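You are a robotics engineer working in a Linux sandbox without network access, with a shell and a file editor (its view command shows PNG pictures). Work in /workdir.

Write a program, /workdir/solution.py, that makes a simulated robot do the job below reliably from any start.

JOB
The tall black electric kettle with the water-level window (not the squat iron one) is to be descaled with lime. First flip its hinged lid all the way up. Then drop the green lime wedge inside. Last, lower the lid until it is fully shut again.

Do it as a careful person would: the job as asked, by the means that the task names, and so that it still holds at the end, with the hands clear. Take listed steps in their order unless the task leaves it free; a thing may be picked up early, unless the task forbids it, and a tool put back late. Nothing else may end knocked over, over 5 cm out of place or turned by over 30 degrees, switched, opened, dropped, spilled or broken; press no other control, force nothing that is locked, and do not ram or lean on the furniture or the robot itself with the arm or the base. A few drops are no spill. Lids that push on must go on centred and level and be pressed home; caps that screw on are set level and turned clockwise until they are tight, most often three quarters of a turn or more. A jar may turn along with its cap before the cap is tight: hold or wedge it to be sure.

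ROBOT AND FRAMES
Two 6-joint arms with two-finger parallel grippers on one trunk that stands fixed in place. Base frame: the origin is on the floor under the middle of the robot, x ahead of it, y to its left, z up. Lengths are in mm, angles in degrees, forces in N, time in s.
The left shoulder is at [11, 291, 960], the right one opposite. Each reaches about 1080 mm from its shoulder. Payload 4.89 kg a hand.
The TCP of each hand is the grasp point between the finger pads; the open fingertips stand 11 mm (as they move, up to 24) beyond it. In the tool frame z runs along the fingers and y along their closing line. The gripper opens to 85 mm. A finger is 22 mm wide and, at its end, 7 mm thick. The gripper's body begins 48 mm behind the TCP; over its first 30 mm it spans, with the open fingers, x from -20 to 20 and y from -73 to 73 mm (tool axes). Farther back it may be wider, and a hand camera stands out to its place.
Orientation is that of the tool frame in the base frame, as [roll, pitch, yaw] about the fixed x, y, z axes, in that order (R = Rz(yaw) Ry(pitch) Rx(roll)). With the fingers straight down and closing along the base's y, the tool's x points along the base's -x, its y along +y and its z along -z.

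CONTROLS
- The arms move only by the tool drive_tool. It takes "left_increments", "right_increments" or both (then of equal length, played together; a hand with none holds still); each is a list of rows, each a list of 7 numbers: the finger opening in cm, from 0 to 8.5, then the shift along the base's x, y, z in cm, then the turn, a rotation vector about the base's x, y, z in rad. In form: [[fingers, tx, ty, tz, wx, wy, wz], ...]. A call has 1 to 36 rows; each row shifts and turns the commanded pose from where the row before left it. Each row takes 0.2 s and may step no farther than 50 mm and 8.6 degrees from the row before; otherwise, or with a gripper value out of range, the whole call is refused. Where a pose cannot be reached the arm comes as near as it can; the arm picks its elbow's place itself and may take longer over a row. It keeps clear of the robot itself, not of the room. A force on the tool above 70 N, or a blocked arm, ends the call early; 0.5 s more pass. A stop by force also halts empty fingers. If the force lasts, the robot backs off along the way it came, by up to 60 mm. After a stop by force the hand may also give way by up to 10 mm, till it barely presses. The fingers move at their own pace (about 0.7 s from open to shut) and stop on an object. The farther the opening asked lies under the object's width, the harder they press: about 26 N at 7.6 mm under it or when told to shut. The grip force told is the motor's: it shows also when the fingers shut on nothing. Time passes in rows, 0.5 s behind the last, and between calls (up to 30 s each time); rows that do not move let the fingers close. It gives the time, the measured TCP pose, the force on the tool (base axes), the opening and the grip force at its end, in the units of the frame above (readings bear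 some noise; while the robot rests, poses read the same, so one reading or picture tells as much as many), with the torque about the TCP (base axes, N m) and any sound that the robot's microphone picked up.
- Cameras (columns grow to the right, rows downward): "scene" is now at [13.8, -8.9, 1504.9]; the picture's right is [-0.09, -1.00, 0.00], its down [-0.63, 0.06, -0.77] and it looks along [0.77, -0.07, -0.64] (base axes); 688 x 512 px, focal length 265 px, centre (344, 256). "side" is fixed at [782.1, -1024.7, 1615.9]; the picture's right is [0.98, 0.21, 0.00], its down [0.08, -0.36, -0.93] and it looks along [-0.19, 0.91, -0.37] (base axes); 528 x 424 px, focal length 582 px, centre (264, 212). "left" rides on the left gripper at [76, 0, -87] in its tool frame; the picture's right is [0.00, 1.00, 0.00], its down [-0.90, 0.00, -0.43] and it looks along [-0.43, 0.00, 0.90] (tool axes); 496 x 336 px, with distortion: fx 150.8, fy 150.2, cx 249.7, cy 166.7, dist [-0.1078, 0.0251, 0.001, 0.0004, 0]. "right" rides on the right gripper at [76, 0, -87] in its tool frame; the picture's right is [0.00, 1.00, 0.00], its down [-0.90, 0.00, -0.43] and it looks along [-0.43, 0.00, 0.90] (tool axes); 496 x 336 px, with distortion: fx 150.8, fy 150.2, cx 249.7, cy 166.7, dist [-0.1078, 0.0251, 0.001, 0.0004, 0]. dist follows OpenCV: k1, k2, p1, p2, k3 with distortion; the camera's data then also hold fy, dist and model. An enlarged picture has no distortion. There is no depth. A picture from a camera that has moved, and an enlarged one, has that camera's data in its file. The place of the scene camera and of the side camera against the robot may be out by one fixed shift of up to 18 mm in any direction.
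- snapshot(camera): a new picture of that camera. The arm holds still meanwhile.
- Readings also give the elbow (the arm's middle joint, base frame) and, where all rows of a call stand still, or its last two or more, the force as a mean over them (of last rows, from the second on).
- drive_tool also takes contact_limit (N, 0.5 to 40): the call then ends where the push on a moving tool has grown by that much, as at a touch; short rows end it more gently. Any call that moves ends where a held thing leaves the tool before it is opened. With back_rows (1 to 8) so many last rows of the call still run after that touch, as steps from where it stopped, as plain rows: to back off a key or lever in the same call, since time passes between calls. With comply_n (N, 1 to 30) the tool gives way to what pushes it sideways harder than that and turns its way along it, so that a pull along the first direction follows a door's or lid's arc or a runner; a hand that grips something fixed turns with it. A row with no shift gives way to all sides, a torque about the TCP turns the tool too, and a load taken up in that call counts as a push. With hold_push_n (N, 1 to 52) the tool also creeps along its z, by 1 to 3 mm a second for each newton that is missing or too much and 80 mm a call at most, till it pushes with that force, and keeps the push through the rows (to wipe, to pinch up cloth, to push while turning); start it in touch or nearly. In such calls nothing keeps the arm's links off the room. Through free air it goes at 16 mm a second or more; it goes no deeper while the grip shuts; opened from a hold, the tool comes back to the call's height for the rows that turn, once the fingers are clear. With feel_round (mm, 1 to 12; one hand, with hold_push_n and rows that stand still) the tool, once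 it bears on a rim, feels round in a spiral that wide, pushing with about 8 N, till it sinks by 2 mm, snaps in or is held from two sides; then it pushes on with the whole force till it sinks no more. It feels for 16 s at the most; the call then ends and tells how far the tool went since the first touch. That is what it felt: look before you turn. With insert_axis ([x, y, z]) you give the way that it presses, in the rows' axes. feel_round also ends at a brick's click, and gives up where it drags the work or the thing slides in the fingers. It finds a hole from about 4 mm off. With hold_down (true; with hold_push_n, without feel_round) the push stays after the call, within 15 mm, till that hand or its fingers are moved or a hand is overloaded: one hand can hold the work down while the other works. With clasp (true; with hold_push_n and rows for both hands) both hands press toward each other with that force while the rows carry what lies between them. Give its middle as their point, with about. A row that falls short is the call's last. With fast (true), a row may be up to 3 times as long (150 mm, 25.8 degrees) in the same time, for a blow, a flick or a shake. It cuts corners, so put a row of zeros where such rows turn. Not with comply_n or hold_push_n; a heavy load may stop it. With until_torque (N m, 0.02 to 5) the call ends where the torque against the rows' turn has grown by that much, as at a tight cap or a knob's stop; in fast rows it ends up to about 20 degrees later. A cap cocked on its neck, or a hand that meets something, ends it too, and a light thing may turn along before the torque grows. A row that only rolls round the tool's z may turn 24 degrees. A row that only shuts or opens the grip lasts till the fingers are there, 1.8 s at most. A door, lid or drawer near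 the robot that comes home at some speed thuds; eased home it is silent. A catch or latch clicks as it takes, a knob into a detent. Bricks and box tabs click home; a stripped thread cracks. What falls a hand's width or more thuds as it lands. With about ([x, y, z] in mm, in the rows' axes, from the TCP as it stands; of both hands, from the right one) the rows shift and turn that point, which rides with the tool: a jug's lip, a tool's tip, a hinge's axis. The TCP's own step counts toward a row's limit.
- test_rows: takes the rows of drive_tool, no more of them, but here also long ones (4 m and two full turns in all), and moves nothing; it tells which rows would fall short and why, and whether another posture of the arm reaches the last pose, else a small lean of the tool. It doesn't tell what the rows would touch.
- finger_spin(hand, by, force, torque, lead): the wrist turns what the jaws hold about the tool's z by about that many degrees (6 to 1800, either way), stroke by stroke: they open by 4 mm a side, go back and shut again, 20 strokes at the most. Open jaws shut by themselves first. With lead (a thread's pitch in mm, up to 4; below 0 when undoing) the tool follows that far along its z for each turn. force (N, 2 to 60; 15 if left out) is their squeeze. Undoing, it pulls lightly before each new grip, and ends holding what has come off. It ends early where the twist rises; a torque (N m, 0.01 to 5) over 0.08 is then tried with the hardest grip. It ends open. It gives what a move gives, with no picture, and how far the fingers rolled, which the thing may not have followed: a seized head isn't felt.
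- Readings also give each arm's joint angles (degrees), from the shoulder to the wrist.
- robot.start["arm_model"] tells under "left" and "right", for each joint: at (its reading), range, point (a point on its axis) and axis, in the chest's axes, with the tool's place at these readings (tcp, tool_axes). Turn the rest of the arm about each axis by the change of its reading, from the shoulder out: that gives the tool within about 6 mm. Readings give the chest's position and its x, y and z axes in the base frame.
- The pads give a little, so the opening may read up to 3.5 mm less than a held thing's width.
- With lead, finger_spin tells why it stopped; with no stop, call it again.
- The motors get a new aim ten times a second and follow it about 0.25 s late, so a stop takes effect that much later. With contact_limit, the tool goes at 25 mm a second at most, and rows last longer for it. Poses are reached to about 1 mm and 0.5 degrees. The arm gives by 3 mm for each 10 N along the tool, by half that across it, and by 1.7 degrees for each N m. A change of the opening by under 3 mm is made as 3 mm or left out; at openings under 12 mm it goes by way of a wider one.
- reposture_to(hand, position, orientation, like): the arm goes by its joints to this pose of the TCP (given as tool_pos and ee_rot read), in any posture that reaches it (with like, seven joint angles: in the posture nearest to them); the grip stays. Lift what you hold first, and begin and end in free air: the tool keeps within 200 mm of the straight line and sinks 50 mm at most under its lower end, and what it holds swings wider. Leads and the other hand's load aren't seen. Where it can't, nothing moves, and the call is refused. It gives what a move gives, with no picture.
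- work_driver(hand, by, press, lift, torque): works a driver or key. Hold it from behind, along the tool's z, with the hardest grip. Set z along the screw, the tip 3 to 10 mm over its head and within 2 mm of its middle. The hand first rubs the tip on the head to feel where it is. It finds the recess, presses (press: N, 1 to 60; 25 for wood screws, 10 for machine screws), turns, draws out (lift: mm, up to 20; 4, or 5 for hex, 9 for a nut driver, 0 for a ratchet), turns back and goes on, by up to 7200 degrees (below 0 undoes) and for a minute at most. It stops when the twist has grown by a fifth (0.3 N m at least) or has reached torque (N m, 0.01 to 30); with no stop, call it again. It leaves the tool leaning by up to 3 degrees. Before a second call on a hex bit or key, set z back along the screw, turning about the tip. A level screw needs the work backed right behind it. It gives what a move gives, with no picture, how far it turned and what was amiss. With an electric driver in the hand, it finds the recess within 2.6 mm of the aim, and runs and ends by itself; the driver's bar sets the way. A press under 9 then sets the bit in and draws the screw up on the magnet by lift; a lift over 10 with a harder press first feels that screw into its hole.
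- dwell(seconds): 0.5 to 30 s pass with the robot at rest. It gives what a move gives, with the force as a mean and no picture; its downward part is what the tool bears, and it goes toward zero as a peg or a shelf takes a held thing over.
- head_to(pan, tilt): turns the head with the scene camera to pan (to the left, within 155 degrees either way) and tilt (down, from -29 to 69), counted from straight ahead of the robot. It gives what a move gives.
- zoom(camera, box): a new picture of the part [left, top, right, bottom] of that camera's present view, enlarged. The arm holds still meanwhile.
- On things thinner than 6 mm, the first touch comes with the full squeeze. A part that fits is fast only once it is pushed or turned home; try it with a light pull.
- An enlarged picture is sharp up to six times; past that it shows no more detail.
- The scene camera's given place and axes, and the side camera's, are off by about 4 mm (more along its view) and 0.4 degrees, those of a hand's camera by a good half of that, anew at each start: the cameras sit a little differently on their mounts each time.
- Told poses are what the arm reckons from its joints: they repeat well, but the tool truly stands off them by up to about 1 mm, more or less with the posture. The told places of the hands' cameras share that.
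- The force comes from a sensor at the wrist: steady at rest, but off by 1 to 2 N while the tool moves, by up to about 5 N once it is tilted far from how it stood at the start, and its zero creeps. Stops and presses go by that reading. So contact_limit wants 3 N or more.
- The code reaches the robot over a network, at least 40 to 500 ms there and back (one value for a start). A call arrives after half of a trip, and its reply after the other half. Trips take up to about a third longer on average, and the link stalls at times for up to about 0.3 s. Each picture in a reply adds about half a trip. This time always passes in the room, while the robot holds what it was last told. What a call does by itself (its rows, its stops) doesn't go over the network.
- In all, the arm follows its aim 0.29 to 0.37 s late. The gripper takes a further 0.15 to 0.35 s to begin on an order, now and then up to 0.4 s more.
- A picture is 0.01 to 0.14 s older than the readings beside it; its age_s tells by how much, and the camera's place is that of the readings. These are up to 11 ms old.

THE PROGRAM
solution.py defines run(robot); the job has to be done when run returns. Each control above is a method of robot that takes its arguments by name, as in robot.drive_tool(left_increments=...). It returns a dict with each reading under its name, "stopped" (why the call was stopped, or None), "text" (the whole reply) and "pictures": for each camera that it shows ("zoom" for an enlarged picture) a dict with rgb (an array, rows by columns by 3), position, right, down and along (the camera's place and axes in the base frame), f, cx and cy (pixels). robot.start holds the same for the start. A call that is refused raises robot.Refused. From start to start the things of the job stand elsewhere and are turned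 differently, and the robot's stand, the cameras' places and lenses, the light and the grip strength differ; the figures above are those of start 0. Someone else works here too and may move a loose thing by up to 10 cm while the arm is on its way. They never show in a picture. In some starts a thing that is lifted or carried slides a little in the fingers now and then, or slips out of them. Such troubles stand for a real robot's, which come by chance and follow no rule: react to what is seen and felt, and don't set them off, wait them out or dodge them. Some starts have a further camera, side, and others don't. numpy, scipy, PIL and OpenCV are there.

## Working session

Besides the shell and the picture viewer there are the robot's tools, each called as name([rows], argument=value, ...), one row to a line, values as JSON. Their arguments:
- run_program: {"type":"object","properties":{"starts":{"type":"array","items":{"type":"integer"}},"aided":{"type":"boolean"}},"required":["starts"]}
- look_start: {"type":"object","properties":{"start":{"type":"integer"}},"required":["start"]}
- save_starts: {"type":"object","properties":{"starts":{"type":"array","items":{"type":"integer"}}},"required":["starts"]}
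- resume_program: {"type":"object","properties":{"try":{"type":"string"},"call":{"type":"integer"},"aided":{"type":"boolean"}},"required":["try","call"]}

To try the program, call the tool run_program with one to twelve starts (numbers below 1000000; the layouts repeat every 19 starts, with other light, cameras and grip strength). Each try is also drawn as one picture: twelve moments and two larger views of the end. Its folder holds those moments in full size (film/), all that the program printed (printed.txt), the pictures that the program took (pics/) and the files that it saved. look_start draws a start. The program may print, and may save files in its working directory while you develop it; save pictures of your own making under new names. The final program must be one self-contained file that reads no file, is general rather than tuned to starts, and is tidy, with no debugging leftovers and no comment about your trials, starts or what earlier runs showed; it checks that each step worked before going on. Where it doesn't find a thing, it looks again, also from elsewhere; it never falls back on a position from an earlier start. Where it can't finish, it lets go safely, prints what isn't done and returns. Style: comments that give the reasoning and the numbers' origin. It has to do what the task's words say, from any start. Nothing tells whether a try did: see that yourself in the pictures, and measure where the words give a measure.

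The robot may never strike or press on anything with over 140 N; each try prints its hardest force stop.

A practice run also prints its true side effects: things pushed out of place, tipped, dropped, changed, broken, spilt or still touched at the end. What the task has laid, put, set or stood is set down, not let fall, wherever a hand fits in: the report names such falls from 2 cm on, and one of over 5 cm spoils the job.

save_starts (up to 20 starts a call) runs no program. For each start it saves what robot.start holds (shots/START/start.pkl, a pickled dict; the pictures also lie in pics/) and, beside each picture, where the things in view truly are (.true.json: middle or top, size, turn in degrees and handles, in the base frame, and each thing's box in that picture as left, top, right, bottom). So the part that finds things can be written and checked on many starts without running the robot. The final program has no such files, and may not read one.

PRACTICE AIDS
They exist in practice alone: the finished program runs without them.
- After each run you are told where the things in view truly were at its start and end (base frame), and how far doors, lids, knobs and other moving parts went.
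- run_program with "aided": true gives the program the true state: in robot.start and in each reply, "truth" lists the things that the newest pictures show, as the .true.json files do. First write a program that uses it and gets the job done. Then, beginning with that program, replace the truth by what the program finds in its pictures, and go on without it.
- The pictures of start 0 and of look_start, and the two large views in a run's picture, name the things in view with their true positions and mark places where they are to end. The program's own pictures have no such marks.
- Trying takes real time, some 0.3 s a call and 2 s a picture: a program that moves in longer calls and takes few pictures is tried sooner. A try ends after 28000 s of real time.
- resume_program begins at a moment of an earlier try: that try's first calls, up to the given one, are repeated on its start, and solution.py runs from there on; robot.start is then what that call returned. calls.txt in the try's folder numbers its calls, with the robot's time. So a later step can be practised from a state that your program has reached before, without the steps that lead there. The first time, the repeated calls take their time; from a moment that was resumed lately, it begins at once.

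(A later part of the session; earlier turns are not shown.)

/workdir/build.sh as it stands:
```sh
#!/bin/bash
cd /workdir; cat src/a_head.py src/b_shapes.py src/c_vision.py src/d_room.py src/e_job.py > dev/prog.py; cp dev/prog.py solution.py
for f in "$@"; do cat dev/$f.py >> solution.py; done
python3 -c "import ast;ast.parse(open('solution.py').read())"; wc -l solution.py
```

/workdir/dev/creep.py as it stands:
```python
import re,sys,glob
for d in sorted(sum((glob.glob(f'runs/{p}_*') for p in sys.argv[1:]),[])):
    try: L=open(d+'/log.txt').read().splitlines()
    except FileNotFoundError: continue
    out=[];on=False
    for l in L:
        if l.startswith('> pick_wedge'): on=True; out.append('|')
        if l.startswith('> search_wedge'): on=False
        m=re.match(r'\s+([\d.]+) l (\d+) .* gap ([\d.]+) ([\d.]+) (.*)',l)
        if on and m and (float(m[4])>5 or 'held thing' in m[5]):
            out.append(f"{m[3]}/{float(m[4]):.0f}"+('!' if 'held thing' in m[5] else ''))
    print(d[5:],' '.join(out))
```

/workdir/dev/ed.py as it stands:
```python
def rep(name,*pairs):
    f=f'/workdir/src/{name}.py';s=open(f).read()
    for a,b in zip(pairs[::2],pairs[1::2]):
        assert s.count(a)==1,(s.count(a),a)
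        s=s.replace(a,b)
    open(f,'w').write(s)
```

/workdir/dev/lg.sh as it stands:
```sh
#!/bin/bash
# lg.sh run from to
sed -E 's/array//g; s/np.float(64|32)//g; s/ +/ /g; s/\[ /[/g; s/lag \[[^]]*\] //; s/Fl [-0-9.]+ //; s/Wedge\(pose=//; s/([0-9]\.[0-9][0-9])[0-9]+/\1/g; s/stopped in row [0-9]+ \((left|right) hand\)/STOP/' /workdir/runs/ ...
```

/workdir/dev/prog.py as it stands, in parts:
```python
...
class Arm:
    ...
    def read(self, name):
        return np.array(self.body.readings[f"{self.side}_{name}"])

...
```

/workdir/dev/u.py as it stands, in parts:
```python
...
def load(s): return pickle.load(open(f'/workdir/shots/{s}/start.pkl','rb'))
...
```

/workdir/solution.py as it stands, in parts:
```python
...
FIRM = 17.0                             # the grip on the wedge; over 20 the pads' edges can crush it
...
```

run_program(starts=[226,219,222,32,46,208])

```text
start 226: the program ran to its end; ended at 254 s after 129 calls; force stops 0; side effects: none; picture: runs/040_start226/film.png
truly, at the start (base frame, mm): kettle lid middle [871.0, -36.0, 1130.0], turned to -0.0 degrees (shut 0.0, open 82.0); lime wedge middle [886.0, 109.0, 928.0], turned 142.0 degrees; kettle middle [870.0, -64.0, 1029.0], turned -90.0 degrees
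truly, at the end (base frame, mm): kettle lid middle [871.0, -37.0, 1130.0], turned to -0.0 degrees (shut 0.0, open 82.0); lime wedge middle [880.0, -48.0, 958.0], turned 89.0 degrees; kettle middle [870.0, -65.0, 1029.0], turned -90.0 degrees; large front burner knob middle [446.0, 340.0, 803.0], turned to 0.0 degrees (shut 0.0, open 170.0); burner cap middle [669.0, 414.0, 924.0], turned -90.0 degrees
truly, parts that move: kettle lid turns from 0 (shut) to 82 (open) degrees: -0 at the start, -0 to 82 on the way, -0 at the end; large front burner knob turns from 0 (shut) to 170 (open) degrees: 0 at the start, 0 to 0 on the way, 0 at the end; kettle switch turns from 0 (shut) to 14 (open) degrees: 0 at the start, 0 to 0 on the way, 0 at the end; iron kettle handle turns from -105 (shut) to 105 (open) degrees: -0 at the start, -0 to -0 on the way, -0 at the end; cooker wall switch slides from 0 (shut) to 16 (open) mm: 16 at the start, 16 to 16 on the way, 16 at the end; pan drawer slides from 0 (shut) to 400 (open) mm: 0 at the start, 0 to 0 on the way, 0 at the end
done: find the kettle
done: flip the lid up
done: drop the wedge in
lid pressed with 22 N, a click
done: shut the lid
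done: clear the hands

start 219: the program ran to its end; ended at 234 s after 126 calls; force stops 0; side effects: none; picture: runs/040_start219/film.png
truly, at the start (base frame, mm): kettle lid middle [821.0, -36.0, 1130.0], turned to -0.0 degrees (shut 0.0, open 82.0); lime wedge middle [637.0, 53.0, 928.0], turned 45.0 degrees; kettle middle [820.0, -64.0, 1029.0], turned -90.0 degrees
truly, at the end (base frame, mm): kettle lid middle [820.0, -35.0, 1130.0], turned to -0.0 degrees (shut 0.0, open 82.0); lime wedge middle [826.0, -75.0, 958.0], turned -63.0 degrees; kettle middle [820.0, -63.0, 1029.0], turned -90.0 degrees; burner cap middle [619.0, 414.0, 924.0], turned -90.0 degrees; large front burner knob middle [396.0, 340.0, 803.0], turned to 0.0 degrees (shut 0.0, open 170.0)
truly, parts that move: kettle lid turns from 0 (shut) to 82 (open) degrees: -0 at the start, -0 to 82 on the way, -0 at the end; large front burner knob turns from 0 (shut) to 170 (open) degrees: 0 at the start, 0 to 0 on the way, 0 at the end; kettle switch turns from 0 (shut) to 14 (open) degrees: 0 at the start, 0 to 0 on the way, 0 at the end; iron kettle handle turns from -105 (shut) to 105 (open) degrees: -0 at the start, -0 to -0 on the way, -0 at the end; cooker wall switch slides from 0 (shut) to 16 (open) mm: 16 at the start, 16 to 16 on the way, 16 at the end; pan drawer slides from 0 (shut) to 400 (open) mm: 0 at the start, 0 to 0 on the way, 0 at the end
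done: find the kettle
done: flip the lid up
done: drop the wedge in
lid pressed with 19 N, a click
done: shut the lid
done: clear the hands

start 222: the program ran to its end; ended at 263 s after 120 calls; force stops 0; side effects: none; picture: runs/040_start222/film.png
truly, at the start (base frame, mm): kettle lid middle [820.0, -86.0, 1130.0], turned to -0.0 degrees (shut 0.0, open 82.0); lime wedge middle [638.0, 40.0, 928.0], turned 170.0 degrees; kettle middle [820.0, -114.0, 1029.0], turned -90.0 degrees
truly, at the end (base frame, mm): kettle lid middle [819.0, -84.0, 1130.0], turned to -0.0 degrees (shut 0.0, open 82.0); lime wedge middle [838.0, -40.0, 949.0], turned -146.0 degrees; kettle middle [819.0, -112.0, 1029.0], turned -90.0 degrees; burner cap middle [619.0, 364.0, 924.0], turned -90.0 degrees; large front burner knob middle [396.0, 290.0, 803.0], turned to 0.0 degrees (shut 0.0, open 170.0); kettle burner knob middle [396.0, 517.0, 803.0], turned to 0.0 degrees (shut 0.0, open 170.0)
truly, parts that move: kettle lid turns from 0 (shut) to 82 (open) degrees: -0 at the start, -0 to 82 on the way, -0 at the end; large front burner knob turns from 0 (shut) to 170 (open) degrees: 0 at the start, 0 to 0 on the way, 0 at the end; kettle burner knob turns from 0 (shut) to 170 (open) degrees: 0 at the start, 0 to 0 on the way, 0 at the end; kettle switch turns from 0 (shut) to 14 (open) degrees: 0 at the start, 0 to 0 on the way, 0 at the end; iron kettle handle turns from -105 (shut) to 105 (open) degrees: -0 at the start, -0 to -0 on the way, -0 at the end; cooker wall switch slides from 0 (shut) to 16 (open) mm: 16 at the start, 16 to 16 on the way, 16 at the end; pan drawer slides from 0 (shut) to 400 (open) mm: 0 at the start, 0 to 0 on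 the way, 0 at the end
done: find the kettle
done: flip the lid up
done: drop the wedge in
lid pressed with 19 N, a click
done: shut the lid
done: clear the hands

start 32: the program ran to its end; ended at 263 s after 120 calls; force stops 0; side effects: none; picture: runs/040_start32/film.png
truly, at the start (base frame, mm): kettle lid middle [820.0, -86.0, 1130.0], turned to -0.0 degrees (shut 0.0, open 82.0); lime wedge middle [638.0, 40.0, 928.0], turned 170.0 degrees; kettle middle [820.0, -114.0, 1029.0], turned -90.0 degrees
truly, at the end (base frame, mm): kettle lid middle [819.0, -87.0, 1130.0], turned to -0.0 degrees (shut 0.0, open 82.0); lime wedge middle [859.0, -49.0, 950.0], turned 158.0 degrees; kettle middle [819.0, -115.0, 1029.0], turned -90.0 degrees; burner cap middle [619.0, 364.0, 924.0], turned -90.0 degrees; large front burner knob middle [396.0, 290.0, 803.0], turned to 0.0 degrees (shut 0.0, open 170.0); kettle burner knob middle [396.0, 517.0, 803.0], turned to 0.0 degrees (shut 0.0, open 170.0)
truly, parts that move: kettle lid turns from 0 (shut) to 82 (open) degrees: -0 at the start, -0 to 82 on the way, -0 at the end; large front burner knob turns from 0 (shut) to 170 (open) degrees: 0 at the start, 0 to 0 on the way, 0 at the end; kettle burner knob turns from 0 (shut) to 170 (open) degrees: 0 at the start, 0 to 0 on the way, 0 at the end; kettle switch turns from 0 (shut) to 14 (open) degrees: 0 at the start, 0 to 0 on the way, 0 at the end; cooker wall switch slides from 0 (shut) to 16 (open) mm: 16 at the start, 16 to 16 on the way, 16 at the end; iron kettle handle turns from -105 (shut) to 105 (open) degrees: -0 at the start, -0 to -0 on the way, -0 at the end; pan drawer slides from 0 (shut) to 400 (open) mm: 0 at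 the start, 0 to 0 on the way, 0 at the end
done: find the kettle
done: flip the lid up
done: drop the wedge in
lid pressed with 19 N, a click
done: shut the lid
done: clear the hands

start 46: the program ran to its end; ended at 221 s after 117 calls; force stops 0; side effects: none; picture: runs/040_start46/film.png
truly, at the start (base frame, mm): kettle lid middle [821.0, -36.0, 1130.0], turned to -0.0 degrees (shut 0.0, open 82.0); lime wedge middle [618.0, 167.0, 928.0], turned 38.0 degrees; kettle middle [820.0, -64.0, 1029.0], turned -90.0 degrees
truly, at the end (base frame, mm): kettle lid middle [820.0, -36.0, 1130.0], turned to -0.0 degrees (shut 0.0, open 82.0); lime wedge middle [828.0, -79.0, 958.0], turned -66.0 degrees; kettle middle [820.0, -64.0, 1029.0], turned -90.0 degrees; burner cap middle [619.0, 414.0, 924.0], turned -90.0 degrees; large front burner knob middle [396.0, 340.0, 803.0], turned to 0.0 degrees (shut 0.0, open 170.0)
truly, parts that move: kettle lid turns from 0 (shut) to 82 (open) degrees: -0 at the start, -0 to 82 on the way, -0 at the end; large front burner knob turns from 0 (shut) to 170 (open) degrees: 0 at the start, 0 to 0 on the way, 0 at the end; kettle switch turns from 0 (shut) to 14 (open) degrees: 0 at the start, 0 to 0 on the way, 0 at the end; iron kettle handle turns from -105 (shut) to 105 (open) degrees: -0 at the start, -0 to -0 on the way, -0 at the end; cooker wall switch slides from 0 (shut) to 16 (open) mm: 16 at the start, 16 to 16 on the way, 16 at the end; pan drawer slides from 0 (shut) to 400 (open) mm: 0 at the start, 0 to 0 on the way, 0 at the end
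done: find the kettle
done: flip the lid up
done: drop the wedge in
lid pressed with 16 N, a click
done: shut the lid
done: clear the hands

start 208: the program ran to its end; ended at 239 s after 120 calls; force stops 0; side effects: none; picture: runs/040_start208/film.png
truly, at the start (base frame, mm): kettle lid middle [820.0, -86.0, 1130.0], turned to -0.0 degrees (shut 0.0, open 82.0); lime wedge middle [643.0, 11.0, 928.0], turned 150.0 degrees; kettle middle [820.0, -114.0, 1029.0], turned -90.0 degrees
truly, at the end (base frame, mm): kettle lid middle [820.0, -85.0, 1130.0], turned to -0.0 degrees (shut 0.0, open 82.0); lime wedge middle [860.0, -87.0, 958.0], turned 164.0 degrees; kettle middle [819.0, -113.0, 1029.0], turned -90.0 degrees; burner cap middle [619.0, 364.0, 924.0], turned -90.0 degrees; large front burner knob middle [396.0, 290.0, 803.0], turned to 0.0 degrees (shut 0.0, open 170.0); kettle burner knob middle [396.0, 517.0, 803.0], turned to 0.0 degrees (shut 0.0, open 170.0)
truly, parts that move: kettle lid turns from 0 (shut) to 82 (open) degrees: -0 at the start, -0 to 82 on the way, -0 at the end; large front burner knob turns from 0 (shut) to 170 (open) degrees: 0 at the start, 0 to 0 on the way, 0 at the end; kettle burner knob turns from 0 (shut) to 170 (open) degrees: 0 at the start, 0 to 0 on the way, 0 at the end; kettle switch turns from 0 (shut) to 14 (open) degrees: 0 at the start, 0 to 0 on the way, 0 at the end; iron kettle handle turns from -105 (shut) to 105 (open) degrees: -0 at the start, -0 to -0 on the way, -0 at the end; cooker wall switch slides from 0 (shut) to 16 (open) mm: 16 at the start, 16 to 16 on the way, 16 at the end; pan drawer slides from 0 (shut) to 400 (open) mm: 0 at the start, 0 to 0 on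 the way, 0 at the end
done: find the kettle
done: flip the lid up
done: drop the wedge in
lid pressed with 16 N, a click
done: shut the lid
done: clear the hands
```

```bash
cd /workdir && python3 dev/creep.py 040; for r in 226 32 46; do dev/lg.sh 040_start$r pick_wedge sees_wedge | grep " l 1 " | tail -4 | sed -E 's/.*gap/gap/' | tr '\n' ';'; echo; done
```

```text
040_start208 | 22.1/18 22.1/16 21.4/15 21.4/15 19.5/6 19.5/6
040_start219 | 22.1/13 21.6/14 21.6/13 21.6/13 21.6/13 21.6/13
040_start222 | 22.0/24 22.0/18 21.7/16 21.1/16 21.1/16 21.1/15
040_start226 | 21.6/17 21.6/17 21.6/17 21.6/17 21.6/17 21.6/16 21.6/17
040_start32 | 23.2/15 23.2/15 23.2/15 23.2/15 22.8/15 22.8/14
040_start46 | 22.3/19 22.3/20 22.3/19 22.3/19 22.3/19 22.3/19
gap 25.2 0.0 ;gap 23.2 2.3 ;gap 26.0 0.1 ;gap 21.6 16.8 ;
gap 25.2 0.1 ;gap 23.6 4.0 ;gap 26.4 0.1 ;gap 23.2 14.9 ;
gap 25.2 0.0 ;gap 24.1 3.2 ;gap 26.4 0.2 ;gap 22.3 19.4 ;
```

```bash
cd /workdir && cat > dev/slope.py <<'EOF'
import re,sys,glob
for d in sorted(sum((glob.glob(f'runs/{p}_*') for p in sys.argv[1:]),[])):
    try: L=open(d+'/log.txt').read().splitlines()
    except FileNotFoundError: continue
    st='';shut=knob=None;w=[]
    for l in L:
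        if l.startswith('> '): st=l.split()[1]
        m=re.match(r'\s+([\d.]+) ([lr]) (\d+) .* gap ([\d.]+) ([\d.]+) (.*)',l)
        if not m: continue
        g,f=float(m[4]),float(m[5])
        if st=='hold_kettle' and g<1: shut=f
        if st=='pull_catch' and m[2]=='r' and knob is None: knob=f
        if st=='pick_wedge' and f>1 and len(w)<4 and g<30: w.append(f'{g}/{f}')
    print(d[5:],shut,knob,' '.join(w))
EOF
python3 dev/slope.py 021 024 030 040 | cut -c1-80
```

```text
021_start20 25.6 31.5 23.1/6.0 22.8/12.7 22.8/13.3
021_start22 30.7 42.6 22.9/10.5 22.9/10.3
021_start24 24.0 41.6 22.9/6.1 22.4/15.9 22.4/16.2
021_start25 18.4 31.6 22.8/8.5 22.3/16.7 22.3/17.0
021_start26 16.1 19.4 23.2/6.3 22.8/12.1 22.8/11.8
021_start27 28.2 35.6 23.3/7.0 22.8/15.3 22.8/14.9
021_start29 None None 
021_start31 32.8 43.5 23.2/6.3 22.4/20.8 22.4/20.6
021_start32 33.0 40.4 23.2/9.0 22.8/20.9 22.8/20.5
021_start33 19.0 23.7 24.4/1.1 23.7/6.1 23.2/12.7 22.8/12.1
021_start34 34.6 42.8 23.2/8.6 23.2/9.3
021_start35 25.1 33.7 23.2/7.5 22.8/17.4 22.8/17.5
024_start29 17.7 22.7 23.2/7.0 22.8/12.4 22.8/12.5
024_start39 31.7 39.0 23.1/9.9 22.8/10.2
024_start41 27.6 33.6 23.1/10.8 23.1/11.3
024_start43 32.7 42.7 23.2/6.6 22.5/17.2 22.5/16.8
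024_start45 32.0 39.5 23.2/11.3 23.2/10.8
024_start46 12.1 20.4 23.2/7.5 22.9/12.3 22.9/11.9
024_start48 31.6 44.1 24.0/1.3 20.0/8.7 19.7/24.3 19.7/24.5
024_start50 19.4 24.2 23.7/4.2 23.1/12.1 22.8/11.7 29.1/5.2
024_start52 17.1 24.4 23.5/8.1 23.1/13.5 23.1/13.4
024_start54 26.1 33.4 23.2/8.3 22.9/17.5 22.9/17.8
024_start56 19.9 25.7 23.2/5.6 22.4/13.0 22.4/13.3
024_start57 33.9 43.2 23.6/7.5 22.8/17.4 22.8/17.2
030_start200 26.6 33.1 24.0/3.6 23.2/13.0 23.2/12.4
030_start201 23.4 29.6 23.6/3.3 22.8/11.1 22.8/11.4 21.3/5.9
030_start202 25.6 32.6 23.5/3.5 23.1/12.8 23.1/12.4
030_start203 26.9 37.3 23.7/3.7 22.8/14.3 22.8/13.4
030_start204 16.8 28.2 23.2/19.3 22.8/12.6 22.8/12.5
030_start205 25.9 36.1 23.7/3.7 22.8/15.7 22.8/15.5
030_start206 25.5 31.3 23.5/3.1 23.2/9.1 23.2/9.7
030_start207 19.5 23.6 23.2/1.5 22.4/7.0 22.0/13.0 22.0/12.4
030_start208 24.2 32.8 23.8/2.6 22.8/14.9 22.8/14.6
030_start209 21.9 27.4 23.5/2.5 22.8/12.5 22.8/12.4
040_start208 23.8 32.9 23.8/3.5 22.1/18.0 22.1/16.0
040_start219 31.5 39.9 22.1/13.3 21.6/13.6
040_start222 14.3 28.0 23.9/3.2 22.0/24.5 22.0/17.5
040_start226 24.6 40.9 23.2/2.3 21.6/16.8 21.6/16.8
040_start32 33.1 40.7 23.6/4.0 23.2/14.9 23.2/15.1
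040_start46 16.7 21.2 24.1/3.2 22.3/19.4 22.3/19.5
```

```bash
cd /workdir/dev && python3 - <<'EOF'
from ed import rep
rep('e_job',
"""        self.full_grip = arm.squeeze        # shut on nothing, the fingers press with all they have
""",
"""        # Shut on nothing, the fingers show their strength; to take it too high is the safe error.
        self.full_grip = max(self.full_grip, arm.squeeze)
""",
"""        self.full_grip = 26.0           # of the free hand: the nominal force, till it is measured
""",
"""        self.full_grip = 26.0           # of the free hand: the nominal force, unless it shows more
""",
"""7.6 * (min(FIRM, self.full_grip) - arm.squeeze) / self.full_grip""",
"""7.6 * (FIRM - arm.squeeze) / self.full_grip""")
EOF
cd /workdir && ./build.sh && awk 'length>108' solution.py | wc -l; grep -c "dev hook" solution.py; md5sum solution.py; cp solution.py dev/final_041.py
```

```text
1088 solution.py
0
0
57bbb66b8a57f2c8d8ddd4142c1017be  solution.py
```

run_program(starts=[232,233,234,235,236,237,238,239,240,241,245,249])

```text
start 232: the program ran to its end; ended at 224 s after 127 calls; force stops 0; side effects: none; picture: runs/041_start232/film.png
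truly, at the start (base frame, mm): kettle lid middle [870.0, -86.0, 1130.0], turned to -0.0 degrees (shut 0.0, open 82.0); lime wedge middle [682.0, 65.0, 928.0], turned -107.0 degrees; kettle middle [870.0, -114.0, 1029.0], turned -90.0 degrees
truly, at the end (base frame, mm): kettle lid middle [870.0, -85.0, 1130.0], turned to -0.0 degrees (shut 0.0, open 82.0); lime wedge middle [873.0, -129.0, 958.0], turned -45.0 degrees; kettle middle [869.0, -113.0, 1029.0], turned -90.0 degrees; burner cap middle [669.0, 364.0, 924.0], turned -90.0 degrees; large front burner knob middle [446.0, 290.0, 803.0], turned to 0.0 degrees (shut 0.0, open 170.0); kettle burner knob middle [446.0, 517.0, 803.0], turned to 0.0 degrees (shut 0.0, open 170.0)
truly, parts that move: kettle lid turns from 0 (shut) to 82 (open) degrees: -0 at the start, -0 to 82 on the way, -0 at the end; large front burner knob turns from 0 (shut) to 170 (open) degrees: 0 at the start, 0 to 0 on the way, 0 at the end; kettle burner knob turns from 0 (shut) to 170 (open) degrees: 0 at the start, 0 to 0 on the way, 0 at the end; kettle switch turns from 0 (shut) to 14 (open) degrees: 0 at the start, 0 to 0 on the way, 0 at the end; iron kettle handle turns from -105 (shut) to 105 (open) degrees: -0 at the start, -0 to -0 on the way, -0 at the end; cooker wall switch slides from 0 (shut) to 16 (open) mm: 16 at the start, 16 to 16 on the way, 16 at the end; pan drawer slides from 0 (shut) to 400 (open) mm: 0 at the start, 0 to 0 on the way, 0 at the end
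done: find the kettle
done: flip the lid up
done: drop the wedge in
lid pressed with 16 N, a click
done: shut the lid
done: clear the hands

start 233: the program ran to its end; ended at 211 s after 125 calls; force stops 0; side effects: none; picture: runs/041_start233/film.png
truly, at the start (base frame, mm): kettle lid middle [871.0, 14.0, 1130.0], turned to -0.0 degrees (shut 0.0, open 82.0); lime wedge middle [625.0, 213.0, 928.0], turned -52.0 degrees; kettle middle [870.0, -14.0, 1029.0], turned -90.0 degrees
truly, at the end (base frame, mm): kettle lid middle [869.0, 14.0, 1130.0], turned to -0.0 degrees (shut 0.0, open 82.0); lime wedge middle [844.0, -10.0, 951.0], turned 155.0 degrees; kettle middle [869.0, -14.0, 1029.0], turned -90.0 degrees; large front burner knob middle [446.0, 390.0, 803.0], turned to 0.0 degrees (shut 0.0, open 170.0); burner cap middle [669.0, 464.0, 924.0], turned -90.0 degrees
truly, parts that move: kettle lid turns from 0 (shut) to 82 (open) degrees: -0 at the start, -0 to 82 on the way, -0 at the end; large front burner knob turns from 0 (shut) to 170 (open) degrees: 0 at the start, 0 to 0 on the way, 0 at the end; kettle switch turns from 0 (shut) to 14 (open) degrees: 0 at the start, 0 to 0 on the way, 0 at the end; cooker wall switch slides from 0 (shut) to 16 (open) mm: 16 at the start, 16 to 16 on the way, 16 at the end; iron kettle handle turns from -105 (shut) to 105 (open) degrees: -0 at the start, -0 to -0 on the way, -0 at the end; pan drawer slides from 0 (shut) to 400 (open) mm: 0 at the start, 0 to 0 on the way, 0 at the end
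done: find the kettle
done: flip the lid up
drop the wedge in: stopped in row 12 (left hand): the held thing left the tool; the commanded pose is now the measured one
done: drop the wedge in
lid pressed with 15 N, a click
done: shut the lid
done: clear the hands

start 234: the program ran to its end; ended at 250 s after 123 calls; force stops 0; side effects: none; picture: runs/041_start234/film.png
truly, at the start (base frame, mm): kettle lid middle [771.0, -36.0, 1130.0], turned to -0.0 degrees (shut 0.0, open 82.0); lime wedge middle [509.0, 59.0, 928.0], turned -82.0 degrees; kettle middle [770.0, -64.0, 1029.0], turned -90.0 degrees
truly, at the end (base frame, mm): kettle lid middle [771.0, -35.0, 1130.0], turned to -0.0 degrees (shut 0.0, open 82.0); lime wedge middle [769.0, -78.0, 958.0], turned -35.0 degrees; kettle middle [770.0, -63.0, 1029.0], turned -91.0 degrees; burner cap middle [569.0, 414.0, 924.0], turned -90.0 degrees; large front burner knob middle [346.0, 340.0, 803.0], turned to 0.0 degrees (shut 0.0, open 170.0); kettle burner knob middle [346.0, 567.0, 803.0], turned to 0.0 degrees (shut 0.0, open 170.0)
truly, parts that move: kettle lid turns from 0 (shut) to 82 (open) degrees: -0 at the start, -0 to 82 on the way, -0 at the end; large front burner knob turns from 0 (shut) to 170 (open) degrees: 0 at the start, 0 to 0 on the way, 0 at the end; kettle burner knob turns from 0 (shut) to 170 (open) degrees: 0 at the start, 0 to 0 on the way, 0 at the end; kettle switch turns from 0 (shut) to 14 (open) degrees: 0 at the start, 0 to 0 on the way, 0 at the end; cooker wall switch slides from 0 (shut) to 16 (open) mm: 16 at the start, 16 to 16 on the way, 16 at the end; iron kettle handle turns from -105 (shut) to 105 (open) degrees: -0 at the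 start, -0 to -0 on the way, -0 at the end; pan drawer slides from 0 (shut) to 400 (open) mm: 0 at the start, 0 to 0 on the way, 0 at the end
done: find the kettle
done: flip the lid up
done: drop the wedge in
lid pressed with 15 N, a click
done: shut the lid
done: clear the hands

start 235: the program ran to its end; ended at 201 s after 122 calls; force stops 0; side effects: none; picture: runs/041_start235/film.png
truly, at the start (base frame, mm): kettle lid middle [771.0, 14.0, 1130.0], turned to -0.0 degrees (shut 0.0, open 82.0); lime wedge middle [489.0, 188.0, 928.0], turned -53.0 degrees; kettle middle [770.0, -14.0, 1029.0], turned -90.0 degrees
truly, at the end (base frame, mm): kettle lid middle [769.0, 15.0, 1130.0], turned to -0.0 degrees (shut 0.0, open 82.0); lime wedge middle [779.0, -20.0, 958.0], turned -73.0 degrees; kettle middle [768.0, -13.0, 1029.0], turned -90.0 degrees; burner cap middle [569.0, 464.0, 924.0], turned -90.0 degrees; large front burner knob middle [346.0, 390.0, 803.0], turned to 0.0 degrees (shut 0.0, open 170.0)
truly, parts that move: kettle lid turns from 0 (shut) to 82 (open) degrees: -0 at the start, -0 to 82 on the way, -0 at the end; large front burner knob turns from 0 (shut) to 170 (open) degrees: 0 at the start, 0 to 0 on the way, 0 at the end; kettle switch turns from 0 (shut) to 14 (open) degrees: 0 at the start, 0 to 0 on the way, 0 at the end; cooker wall switch slides from 0 (shut) to 16 (open) mm: 16 at the start, 16 to 16 on the way, 16 at the end; iron kettle handle turns from -105 (shut) to 105 (open) degrees: -0 at the start, -0 to -0 on the way, -0 at the end; pan drawer slides from 0 (shut) to 400 (open) mm: 0 at the start, 0 to 0 on the way, 0 at the end
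done: find the kettle
done: flip the lid up
done: drop the wedge in
lid pressed with 17 N, a click
done: shut the lid
done: clear the hands

start 236: the program ran to its end; ended at 228 s after 119 calls; force stops 0; side effects: none; picture: runs/041_start236/film.png
truly, at the start (base frame, mm): kettle lid middle [821.0, -36.0, 1130.0], turned to -0.0 degrees (shut 0.0, open 82.0); lime wedge middle [618.0, 167.0, 928.0], turned 38.0 degrees; kettle middle [820.0, -64.0, 1029.0], turned -90.0 degrees
truly, at the end (base frame, mm): kettle lid middle [819.0, -35.0, 1130.0], turned to -0.0 degrees (shut 0.0, open 82.0); lime wedge middle [810.0, -70.0, 958.0], turned -25.0 degrees; kettle middle [819.0, -63.0, 1029.0], turned -90.0 degrees; burner cap middle [619.0, 414.0, 924.0], turned -90.0 degrees; large front burner knob middle [396.0, 340.0, 803.0], turned to 0.0 degrees (shut 0.0, open 170.0)
truly, parts that move: kettle lid turns from 0 (shut) to 82 (open) degrees: -0 at the start, -0 to 82 on the way, -0 at the end; large front burner knob turns from 0 (shut) to 170 (open) degrees: 0 at the start, 0 to 0 on the way, 0 at the end; kettle switch turns from 0 (shut) to 14 (open) degrees: 0 at the start, 0 to 0 on the way, 0 at the end; iron kettle handle turns from -105 (shut) to 105 (open) degrees: -0 at the start, -0 to -0 on the way, -0 at the end; cooker wall switch slides from 0 (shut) to 16 (open) mm: 16 at the start, 16 to 16 on the way, 16 at the end; pan drawer slides from 0 (shut) to 400 (open) mm: 0 at the start, 0 to 0 on the way, 0 at the end
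done: find the kettle
done: flip the lid up
done: drop the wedge in
lid pressed with 17 N, a click
done: shut the lid
done: clear the hands

start 237: the program ran to its end; ended at 219 s after 119 calls; force stops 0; side effects: none; picture: runs/041_start237/film.png
truly, at the start (base frame, mm): kettle lid middle [820.0, -86.0, 1130.0], turned to -0.0 degrees (shut 0.0, open 82.0); lime wedge middle [683.0, 166.0, 928.0], turned 166.0 degrees; kettle middle [820.0, -114.0, 1029.0], turned -90.0 degrees
truly, at the end (base frame, mm): kettle lid middle [821.0, -88.0, 1130.0], turned to -0.0 degrees (shut 0.0, open 82.0); lime wedge middle [866.0, -54.0, 950.0], turned 131.0 degrees; kettle middle [820.0, -116.0, 1029.0], turned -90.0 degrees; burner cap middle [619.0, 364.0, 924.0], turned -90.0 degrees; large front burner knob middle [396.0, 290.0, 803.0], turned to 0.0 degrees (shut 0.0, open 170.0); kettle burner knob middle [396.0, 517.0, 803.0], turned to 0.0 degrees (shut 0.0, open 170.0)
truly, parts that move: kettle lid turns from 0 (shut) to 82 (open) degrees: -0 at the start, -0 to 82 on the way, -0 at the end; large front burner knob turns from 0 (shut) to 170 (open) degrees: 0 at the start, 0 to 0 on the way, 0 at the end; kettle burner knob turns from 0 (shut) to 170 (open) degrees: 0 at the start, 0 to 0 on the way, 0 at the end; kettle switch turns from 0 (shut) to 14 (open) degrees: 0 at the start, 0 to 0 on the way, 0 at the end; iron kettle handle turns from -105 (shut) to 105 (open) degrees: -0 at the start, -0 to -0 on the way, -0 at the end; cooker wall switch slides from 0 (shut) to 16 (open) mm: 16 at the start, 16 to 16 on the way, 16 at the end; pan drawer slides from 0 (shut) to 400 (open) mm: 0 at the start, 0 to 0 on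 the way, 0 at the end
done: find the kettle
done: flip the lid up
done: drop the wedge in
lid pressed with 16 N, a click
done: shut the lid
done: clear the hands

start 238: the program ran to its end; ended at 247 s after 125 calls; force stops 0; side effects: none; picture: runs/041_start238/film.png
truly, at the start (base frame, mm): kettle lid middle [821.0, -36.0, 1130.0], turned to -0.0 degrees (shut 0.0, open 82.0); lime wedge middle [637.0, 53.0, 928.0], turned 45.0 degrees; kettle middle [820.0, -64.0, 1029.0], turned -90.0 degrees
truly, at the end (base frame, mm): kettle lid middle [820.0, -36.0, 1130.0], turned to -0.0 degrees (shut 0.0, open 82.0); lime wedge middle [820.0, -83.0, 958.0], turned -11.0 degrees; kettle middle [819.0, -64.0, 1029.0], turned -90.0 degrees; burner cap middle [619.0, 414.0, 924.0], turned -90.0 degrees; large front burner knob middle [396.0, 340.0, 803.0], turned to 0.0 degrees (shut 0.0, open 170.0)
truly, parts that move: kettle lid turns from 0 (shut) to 82 (open) degrees: -0 at the start, -0 to 82 on the way, -0 at the end; large front burner knob turns from 0 (shut) to 170 (open) degrees: 0 at the start, 0 to 0 on the way, 0 at the end; kettle switch turns from 0 (shut) to 14 (open) degrees: 0 at the start, 0 to 0 on the way, 0 at the end; iron kettle handle turns from -105 (shut) to 105 (open) degrees: -0 at the start, -0 to -0 on the way, -0 at the end; cooker wall switch slides from 0 (shut) to 16 (open) mm: 16 at the start, 16 to 16 on the way, 16 at the end; pan drawer slides from 0 (shut) to 400 (open) mm: 0 at the start, 0 to 0 on the way, 0 at the end
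done: find the kettle
done: flip the lid up
done: drop the wedge in
lid pressed with 16 N, a click
done: shut the lid
done: clear the hands

start 239: the program ran to its end; ended at 228 s after 120 calls; force stops 0; side effects: none; picture: runs/041_start239/film.png
truly, at the start (base frame, mm): kettle lid middle [821.0, 14.0, 1130.0], turned to -0.0 degrees (shut 0.0, open 82.0); lime wedge middle [517.0, 268.0, 928.0], turned -94.0 degrees; kettle middle [820.0, -14.0, 1029.0], turned -90.0 degrees
truly, at the end (base frame, mm): kettle lid middle [819.0, 16.0, 1130.0], turned to -0.0 degrees (shut 0.0, open 82.0); lime wedge middle [819.0, -34.0, 958.0], turned -39.0 degrees; kettle middle [818.0, -12.0, 1029.0], turned -90.0 degrees; burner cap middle [619.0, 464.0, 924.0], turned -90.0 degrees; large front burner knob middle [396.0, 390.0, 803.0], turned to 0.0 degrees (shut 0.0, open 170.0)
truly, parts that move: kettle lid turns from 0 (shut) to 82 (open) degrees: -0 at the start, -0 to 82 on the way, -0 at the end; large front burner knob turns from 0 (shut) to 170 (open) degrees: 0 at the start, 0 to 0 on the way, 0 at the end; kettle switch turns from 0 (shut) to 14 (open) degrees: 0 at the start, 0 to 0 on the way, 0 at the end; iron kettle handle turns from -105 (shut) to 105 (open) degrees: -0 at the start, -0 to -0 on the way, -0 at the end; cooker wall switch slides from 0 (shut) to 16 (open) mm: 16 at the start, 16 to 16 on the way, 16 at the end; pan drawer slides from 0 (shut) to 400 (open) mm: 0 at the start, 0 to 0 on the way, 0 at the end; kettle burner knob turns from 0 (shut) to 170 (open) degrees: 0 at the start, 0 to 0 on the way, 0 at the end
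done: find the kettle
done: flip the lid up
done: drop the wedge in
lid pressed with 19 N, a click
done: shut the lid
done: clear the hands

start 240: the program ran to its end; ended at 222 s after 122 calls; force stops 0; side effects: none; picture: runs/041_start240/film.png
truly, at the start (base frame, mm): kettle lid middle [821.0, 14.0, 1130.0], turned to -0.0 degrees (shut 0.0, open 82.0); lime wedge middle [788.0, 238.0, 928.0], turned 49.0 degrees; kettle middle [820.0, -14.0, 1029.0], turned -90.0 degrees
truly, at the end (base frame, mm): kettle lid middle [819.0, 15.0, 1130.0], turned to -0.0 degrees (shut 0.0, open 82.0); lime wedge middle [801.0, -24.0, 951.0], turned -53.0 degrees; kettle middle [819.0, -13.0, 1029.0], turned -90.0 degrees; burner cap middle [619.0, 464.0, 924.0], turned -90.0 degrees; large front burner knob middle [396.0, 390.0, 803.0], turned to 0.0 degrees (shut 0.0, open 170.0)
truly, parts that move: kettle lid turns from 0 (shut) to 82 (open) degrees: -0 at the start, -0 to 82 on the way, -0 at the end; large front burner knob turns from 0 (shut) to 170 (open) degrees: 0 at the start, 0 to 0 on the way, 0 at the end; kettle switch turns from 0 (shut) to 14 (open) degrees: 0 at the start, 0 to 0 on the way, 0 at the end; iron kettle handle turns from -105 (shut) to 105 (open) degrees: -0 at the start, -0 to -0 on the way, -0 at the end; cooker wall switch slides from 0 (shut) to 16 (open) mm: 16 at the start, 16 to 16 on the way, 16 at the end; pan drawer slides from 0 (shut) to 400 (open) mm: 0 at the start, 0 to 0 on the way, 0 at the end
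done: find the kettle
done: flip the lid up
done: drop the wedge in
lid pressed with 19 N, a click
done: shut the lid
done: clear the hands

start 241: the program ran to its end; ended at 246 s after 117 calls; force stops 0; side effects: none; picture: runs/041_start241/film.png
truly, at the start (base frame, mm): kettle lid middle [820.0, -86.0, 1130.0], turned to -0.0 degrees (shut 0.0, open 82.0); lime wedge middle [638.0, 40.0, 928.0], turned 170.0 degrees; kettle middle [820.0, -114.0, 1029.0], turned -90.0 degrees
truly, at the end (base frame, mm): kettle lid middle [820.0, -85.0, 1130.0], turned to -0.0 degrees (shut 0.0, open 82.0); lime wedge middle [854.0, -49.0, 950.0], turned 174.0 degrees; kettle middle [820.0, -113.0, 1029.0], turned -90.0 degrees; burner cap middle [619.0, 364.0, 924.0], turned -90.0 degrees; large front burner knob middle [396.0, 290.0, 803.0], turned to 0.0 degrees (shut 0.0, open 170.0); kettle burner knob middle [396.0, 517.0, 803.0], turned to 0.0 degrees (shut 0.0, open 170.0)
truly, parts that move: kettle lid turns from 0 (shut) to 82 (open) degrees: -0 at the start, -0 to 82 on the way, -0 at the end; large front burner knob turns from 0 (shut) to 170 (open) degrees: 0 at the start, 0 to 0 on the way, 0 at the end; kettle burner knob turns from 0 (shut) to 170 (open) degrees: 0 at the start, 0 to 0 on the way, 0 at the end; kettle switch turns from 0 (shut) to 14 (open) degrees: 0 at the start, 0 to 0 on the way, 0 at the end; cooker wall switch slides from 0 (shut) to 16 (open) mm: 16 at the start, 16 to 16 on the way, 16 at the end; iron kettle handle turns from -105 (shut) to 105 (open) degrees: -0 at the start, -0 to -0 on the way, -0 at the end; pan drawer slides from 0 (shut) to 400 (open) mm: 0 at the start, 0 to 0 on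 the way, 0 at the end
done: find the kettle
done: flip the lid up
done: drop the wedge in
lid pressed with 17 N, a click
done: shut the lid
done: clear the hands

start 245: the program ran to its end; ended at 241 s after 119 calls; force stops 0; side effects: none; picture: runs/041_start245/film.png
truly, at the start (base frame, mm): kettle lid middle [871.0, -36.0, 1130.0], turned to -0.0 degrees (shut 0.0, open 82.0); lime wedge middle [886.0, 109.0, 928.0], turned 142.0 degrees; kettle middle [870.0, -64.0, 1029.0], turned -90.0 degrees
truly, at the end (base frame, mm): kettle lid middle [869.0, -37.0, 1130.0], turned to -0.0 degrees (shut 0.0, open 82.0); lime wedge middle [884.0, -53.0, 955.0], turned 70.0 degrees; kettle middle [869.0, -65.0, 1029.0], turned -90.0 degrees; large front burner knob middle [446.0, 340.0, 803.0], turned to 0.0 degrees (shut 0.0, open 170.0); burner cap middle [669.0, 414.0, 924.0], turned -90.0 degrees
truly, parts that move: kettle lid turns from 0 (shut) to 82 (open) degrees: -0 at the start, -0 to 82 on the way, -0 at the end; large front burner knob turns from 0 (shut) to 170 (open) degrees: 0 at the start, 0 to 0 on the way, 0 at the end; kettle switch turns from 0 (shut) to 14 (open) degrees: 0 at the start, 0 to 0 on the way, 0 at the end; iron kettle handle turns from -105 (shut) to 105 (open) degrees: -0 at the start, -0 to -0 on the way, -0 at the end; cooker wall switch slides from 0 (shut) to 16 (open) mm: 16 at the start, 16 to 16 on the way, 16 at the end; pan drawer slides from 0 (shut) to 400 (open) mm: 0 at the start, 0 to 0 on the way, 0 at the end
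done: find the kettle
done: flip the lid up
done: drop the wedge in
lid pressed with 18 N, a click
done: shut the lid
done: clear the hands

start 249: the program ran to its end; ended at 247 s after 128 calls; force stops 0; side effects: none; picture: runs/041_start249/film.png
truly, at the start (base frame, mm): kettle lid middle [771.0, 14.0, 1130.0], turned to -0.0 degrees (shut 0.0, open 82.0); lime wedge middle [752.0, 225.0, 928.0], turned -136.0 degrees; kettle middle [770.0, -14.0, 1029.0], turned -90.0 degrees
truly, at the end (base frame, mm): kettle lid middle [770.0, 13.0, 1130.0], turned to -0.0 degrees (shut 0.0, open 82.0); lime wedge middle [804.0, 50.0, 950.0], turned 168.0 degrees; kettle middle [770.0, -15.0, 1029.0], turned -90.0 degrees; burner cap middle [569.0, 464.0, 924.0], turned -90.0 degrees; large front burner knob middle [346.0, 390.0, 803.0], turned to 0.0 degrees (shut 0.0, open 170.0)
truly, parts that move: kettle lid turns from 0 (shut) to 82 (open) degrees: -0 at the start, -0 to 82 on the way, -0 at the end; large front burner knob turns from 0 (shut) to 170 (open) degrees: 0 at the start, 0 to 0 on the way, 0 at the end; kettle switch turns from 0 (shut) to 14 (open) degrees: 0 at the start, 0 to 0 on the way, 0 at the end; cooker wall switch slides from 0 (shut) to 16 (open) mm: 16 at the start, 16 to 16 on the way, 16 at the end; iron kettle handle turns from -105 (shut) to 105 (open) degrees: -0 at the start, -0 to -0 on the way, -0 at the end; pan drawer slides from 0 (shut) to 400 (open) mm: 0 at the start, 0 to 0 on the way, 0 at the end
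done: find the kettle
done: flip the lid up
done: drop the wedge in
lid pressed with 16 N, a click
done: shut the lid
done: clear the hands
```

```bash
cd /workdir && md5sum solution.py dev/final_041.py && wc -l solution.py && python3 -c "import ast;ast.parse(open('solution.py').read());print('ok')" && grep -nE "open\(|truth|pickle|imwrite|np\.load|\.save" solution.py; ls runs | tail -15; cat runs/041_start233/printed.txt; grep -n -i "left the tool" runs/041_start*/calls.txt
```

```text
57bbb66b8a57f2c8d8ddd4142c1017be  solution.py
57bbb66b8a57f2c8d8ddd4142c1017be  dev/final_041.py
1088 solution.py
ok
040_start226
040_start32
040_start46
041_start232
041_start233
041_start234
041_start235
041_start236
041_start237
041_start238
041_start239
041_start240
041_start241
041_start245
041_start249
done: find the kettle
done: flip the lid up
drop the wedge in: stopped in row 12 (left hand): the held thing left the tool; the commanded pose is now the measured one
done: drop the wedge in
lid pressed with 15 N, a click
done: shut the lid
done: clear the hands
```

View /workdir/runs/041_start233/film.png

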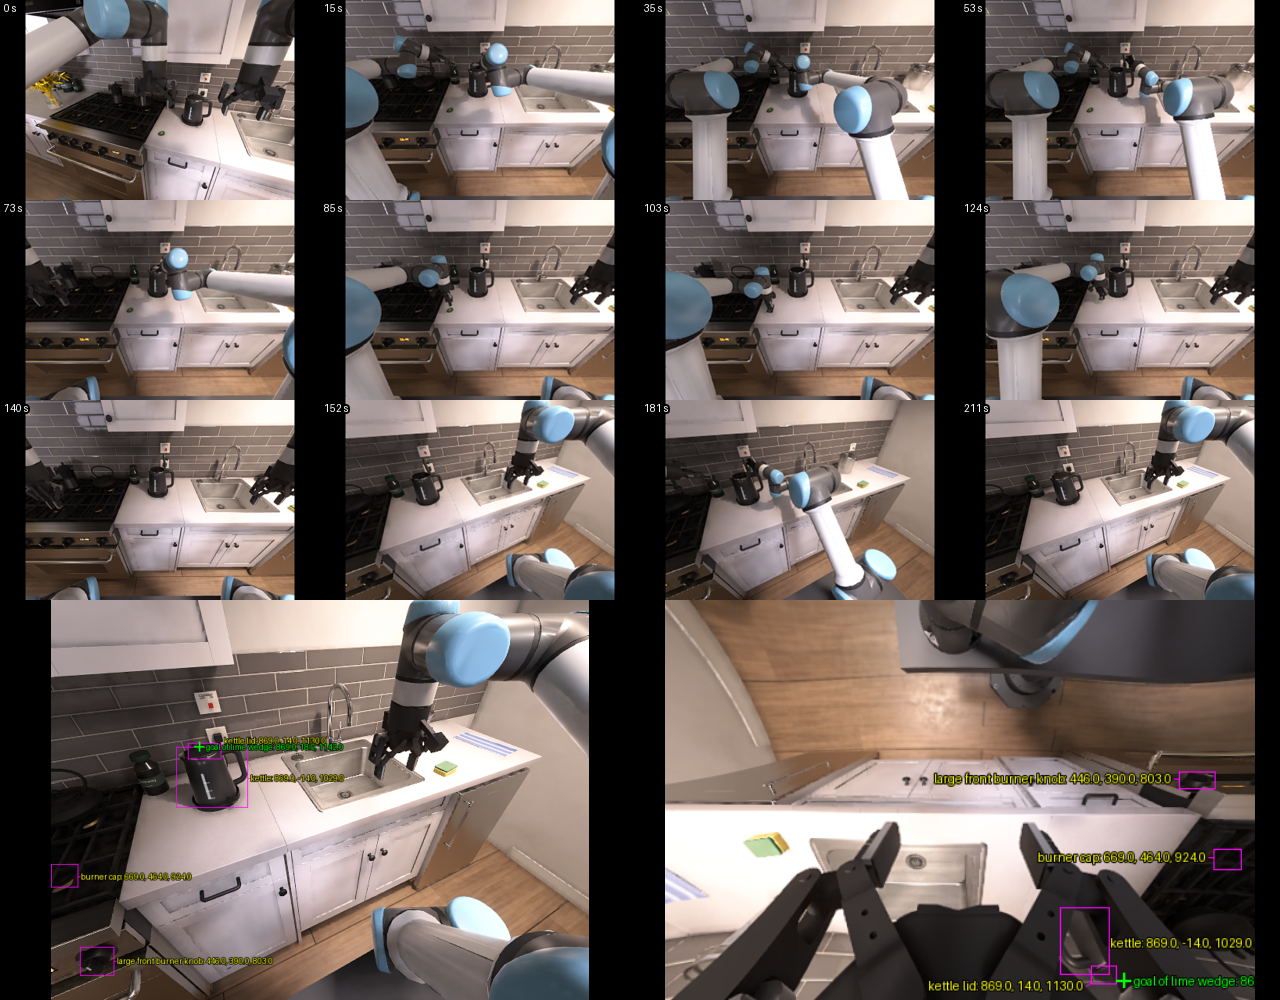

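```bash
cd /workdir && ls runs/041_start233 runs/041_start233/pics | head -80; cut -c1-220 runs/041_start233/calls.txt | sed -n 70,105p; for d in runs/041_start*; do echo "== $d $(wc -l < $d/calls.txt)"; grep -v '^done' $d/printed.txt; done
```

```text
runs/041_start233:
calls.txt
film
film.png
pics
printed.txt
solution.py

runs/041_start233/pics:
000_left.json
000_left.png
000_right.json
000_right.png
000_scene.json
000_scene.png
000_side.json
000_side.png
005_scene.json
005_scene.png
006_zoom.json
006_zoom.png
010_right.json
010_right.png
011_zoom.json
011_zoom.png
012_left.json
012_left.png
013_zoom.json
013_zoom.png
016_right.json
016_right.png
017_zoom.json
017_zoom.png
018_left.json
018_left.png
019_zoom.json
019_zoom.png
022_right.json
022_right.png
023_zoom.json
023_zoom.png
025_left.json
025_left.png
026_zoom.json
026_zoom.png
060_right.json
060_right.png
061_zoom.json
061_zoom.png
062_left.json
062_left.png
063_zoom.json
063_zoom.png
069_scene.json
069_scene.png
070_zoom.json
070_zoom.png
072_left.json
072_left.png
075_left.json
075_left.png
096_left.json
096_left.png
100_left.json
100_left.png
101_zoom.json
101_zoom.png
102_left.json
102_left.png
109_scene.json
109_scene.png
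111_scene.json
111_scene.png
113_scene.json
113_scene.png
115_left.json
115_left.png
119_right.json
119_right.png
125_right.json
70 104.1 s drive_tool
71 107.7 s dwell
72 109.3 s drive_tool
73 112.8 s dwell
74 114.4 s drive_tool
75 115.8 s drive_tool
76 119.3 s dwell
77 121.5 s drive_tool
78 121.5 s snapshot
79 123.5 s drive_tool
80 128.7 s drive_tool
81 128.7 s snapshot
82 128.8 s zoom
83 128.9 s snapshot
84 132.0 s drive_tool
85 137.9 s drive_tool
86 138.8 s drive_tool
87 139.9 s head_to
88 140.0 s snapshot
89 141.4 s head_to
90 141.5 s snapshot
91 143.2 s head_to
92 143.3 s snapshot
93 147.7 s drive_tool
94 147.8 s snapshot
95 152.2 s drive_tool
96 156.3 s drive_tool
97 156.4 s snapshot
98 160.6 s drive_tool
99 164.7 s drive_tool
100 169.1 s drive_tool
101 169.1 s snapshot
102 169.2 s zoom
103 169.3 s snapshot
104 169.4 s zoom
105 173.3 s drive_tool
== runs/041_start232 127
lid pressed with 16 N, a click
== runs/041_start233 125
drop the wedge in: stopped in row 12 (left hand): the held thing left the tool; the commanded pose is now the measured one
lid pressed with 15 N, a click
== runs/041_start234 123
lid pressed with 15 N, a click
== runs/041_start235 122
lid pressed with 17 N, a click
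== runs/041_start236 119
lid pressed with 17 N, a click
== runs/041_start237 119
lid pressed with 16 N, a click
== runs/041_start238 125
lid pressed with 16 N, a click
== runs/041_start239 120
lid pressed with 19 N, a click
== runs/041_start240 122
lid pressed with 19 N, a click
== runs/041_start241 117
lid pressed with 17 N, a click
== runs/041_start245 119
lid pressed with 18 N, a click
== runs/041_start249 128
lid pressed with 16 N, a click
```

```bash
cd /workdir && python3 -c "
from PIL import Image
import json
n=['096_left','100_left','101_zoom','102_left','109_scene','115_left']
W=Image.new('RGB',(1500,760))
for i,k in enumerate(n):
    im=Image.open(f'runs/041_start233/pics/{k}.png').convert('RGB'); im.thumbnail((500,380)); W.paste(im,((i%3)*500,(i//3)*380))
    print(k,json.load(open(f'runs/041_start233/pics/{k}.json')).get('position'))
W.save('/tmp/slip233.png')"; grep -n "def drop_\|def put_\|def carry\|def release\|def wedge_" solution.py; sed -n '/^def run/,$p' solution.py | head -70
```

```text
096_left [576.9, 273.2, 1095.9]
100_left [608.4, 196.4, 1190.9]
101_zoom [608.7, 196.4, 1190.7]
102_left [608.7, 196.4, 1190.7]
109_scene [15.5, -0.2, 1507.6]
115_left [684.4, 275.1, 1191.7]
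103:def wedge_points(on_skin):
920:    def wedge_grip(self, wedge, blocked):
1017:    def carry_wedge(self):
1034:    def drop_wedge(self):
def run(robot):
    job = Job(robot)
    steps = [("find the kettle", job.find_kettle, 2), ("flip the lid up", job.open_lid, 4),
             ("drop the wedge in", job.drop_wedge, 8), ("shut the lid", job.shut_lid, 4)]
    while steps and attempt(job, *steps[0]):
        steps.pop(0)
    attempt(job, "clear the hands", job.park, 2)
    if steps:
        print("NOT DONE:", "; ".join(name for name, _, _ in steps))
```

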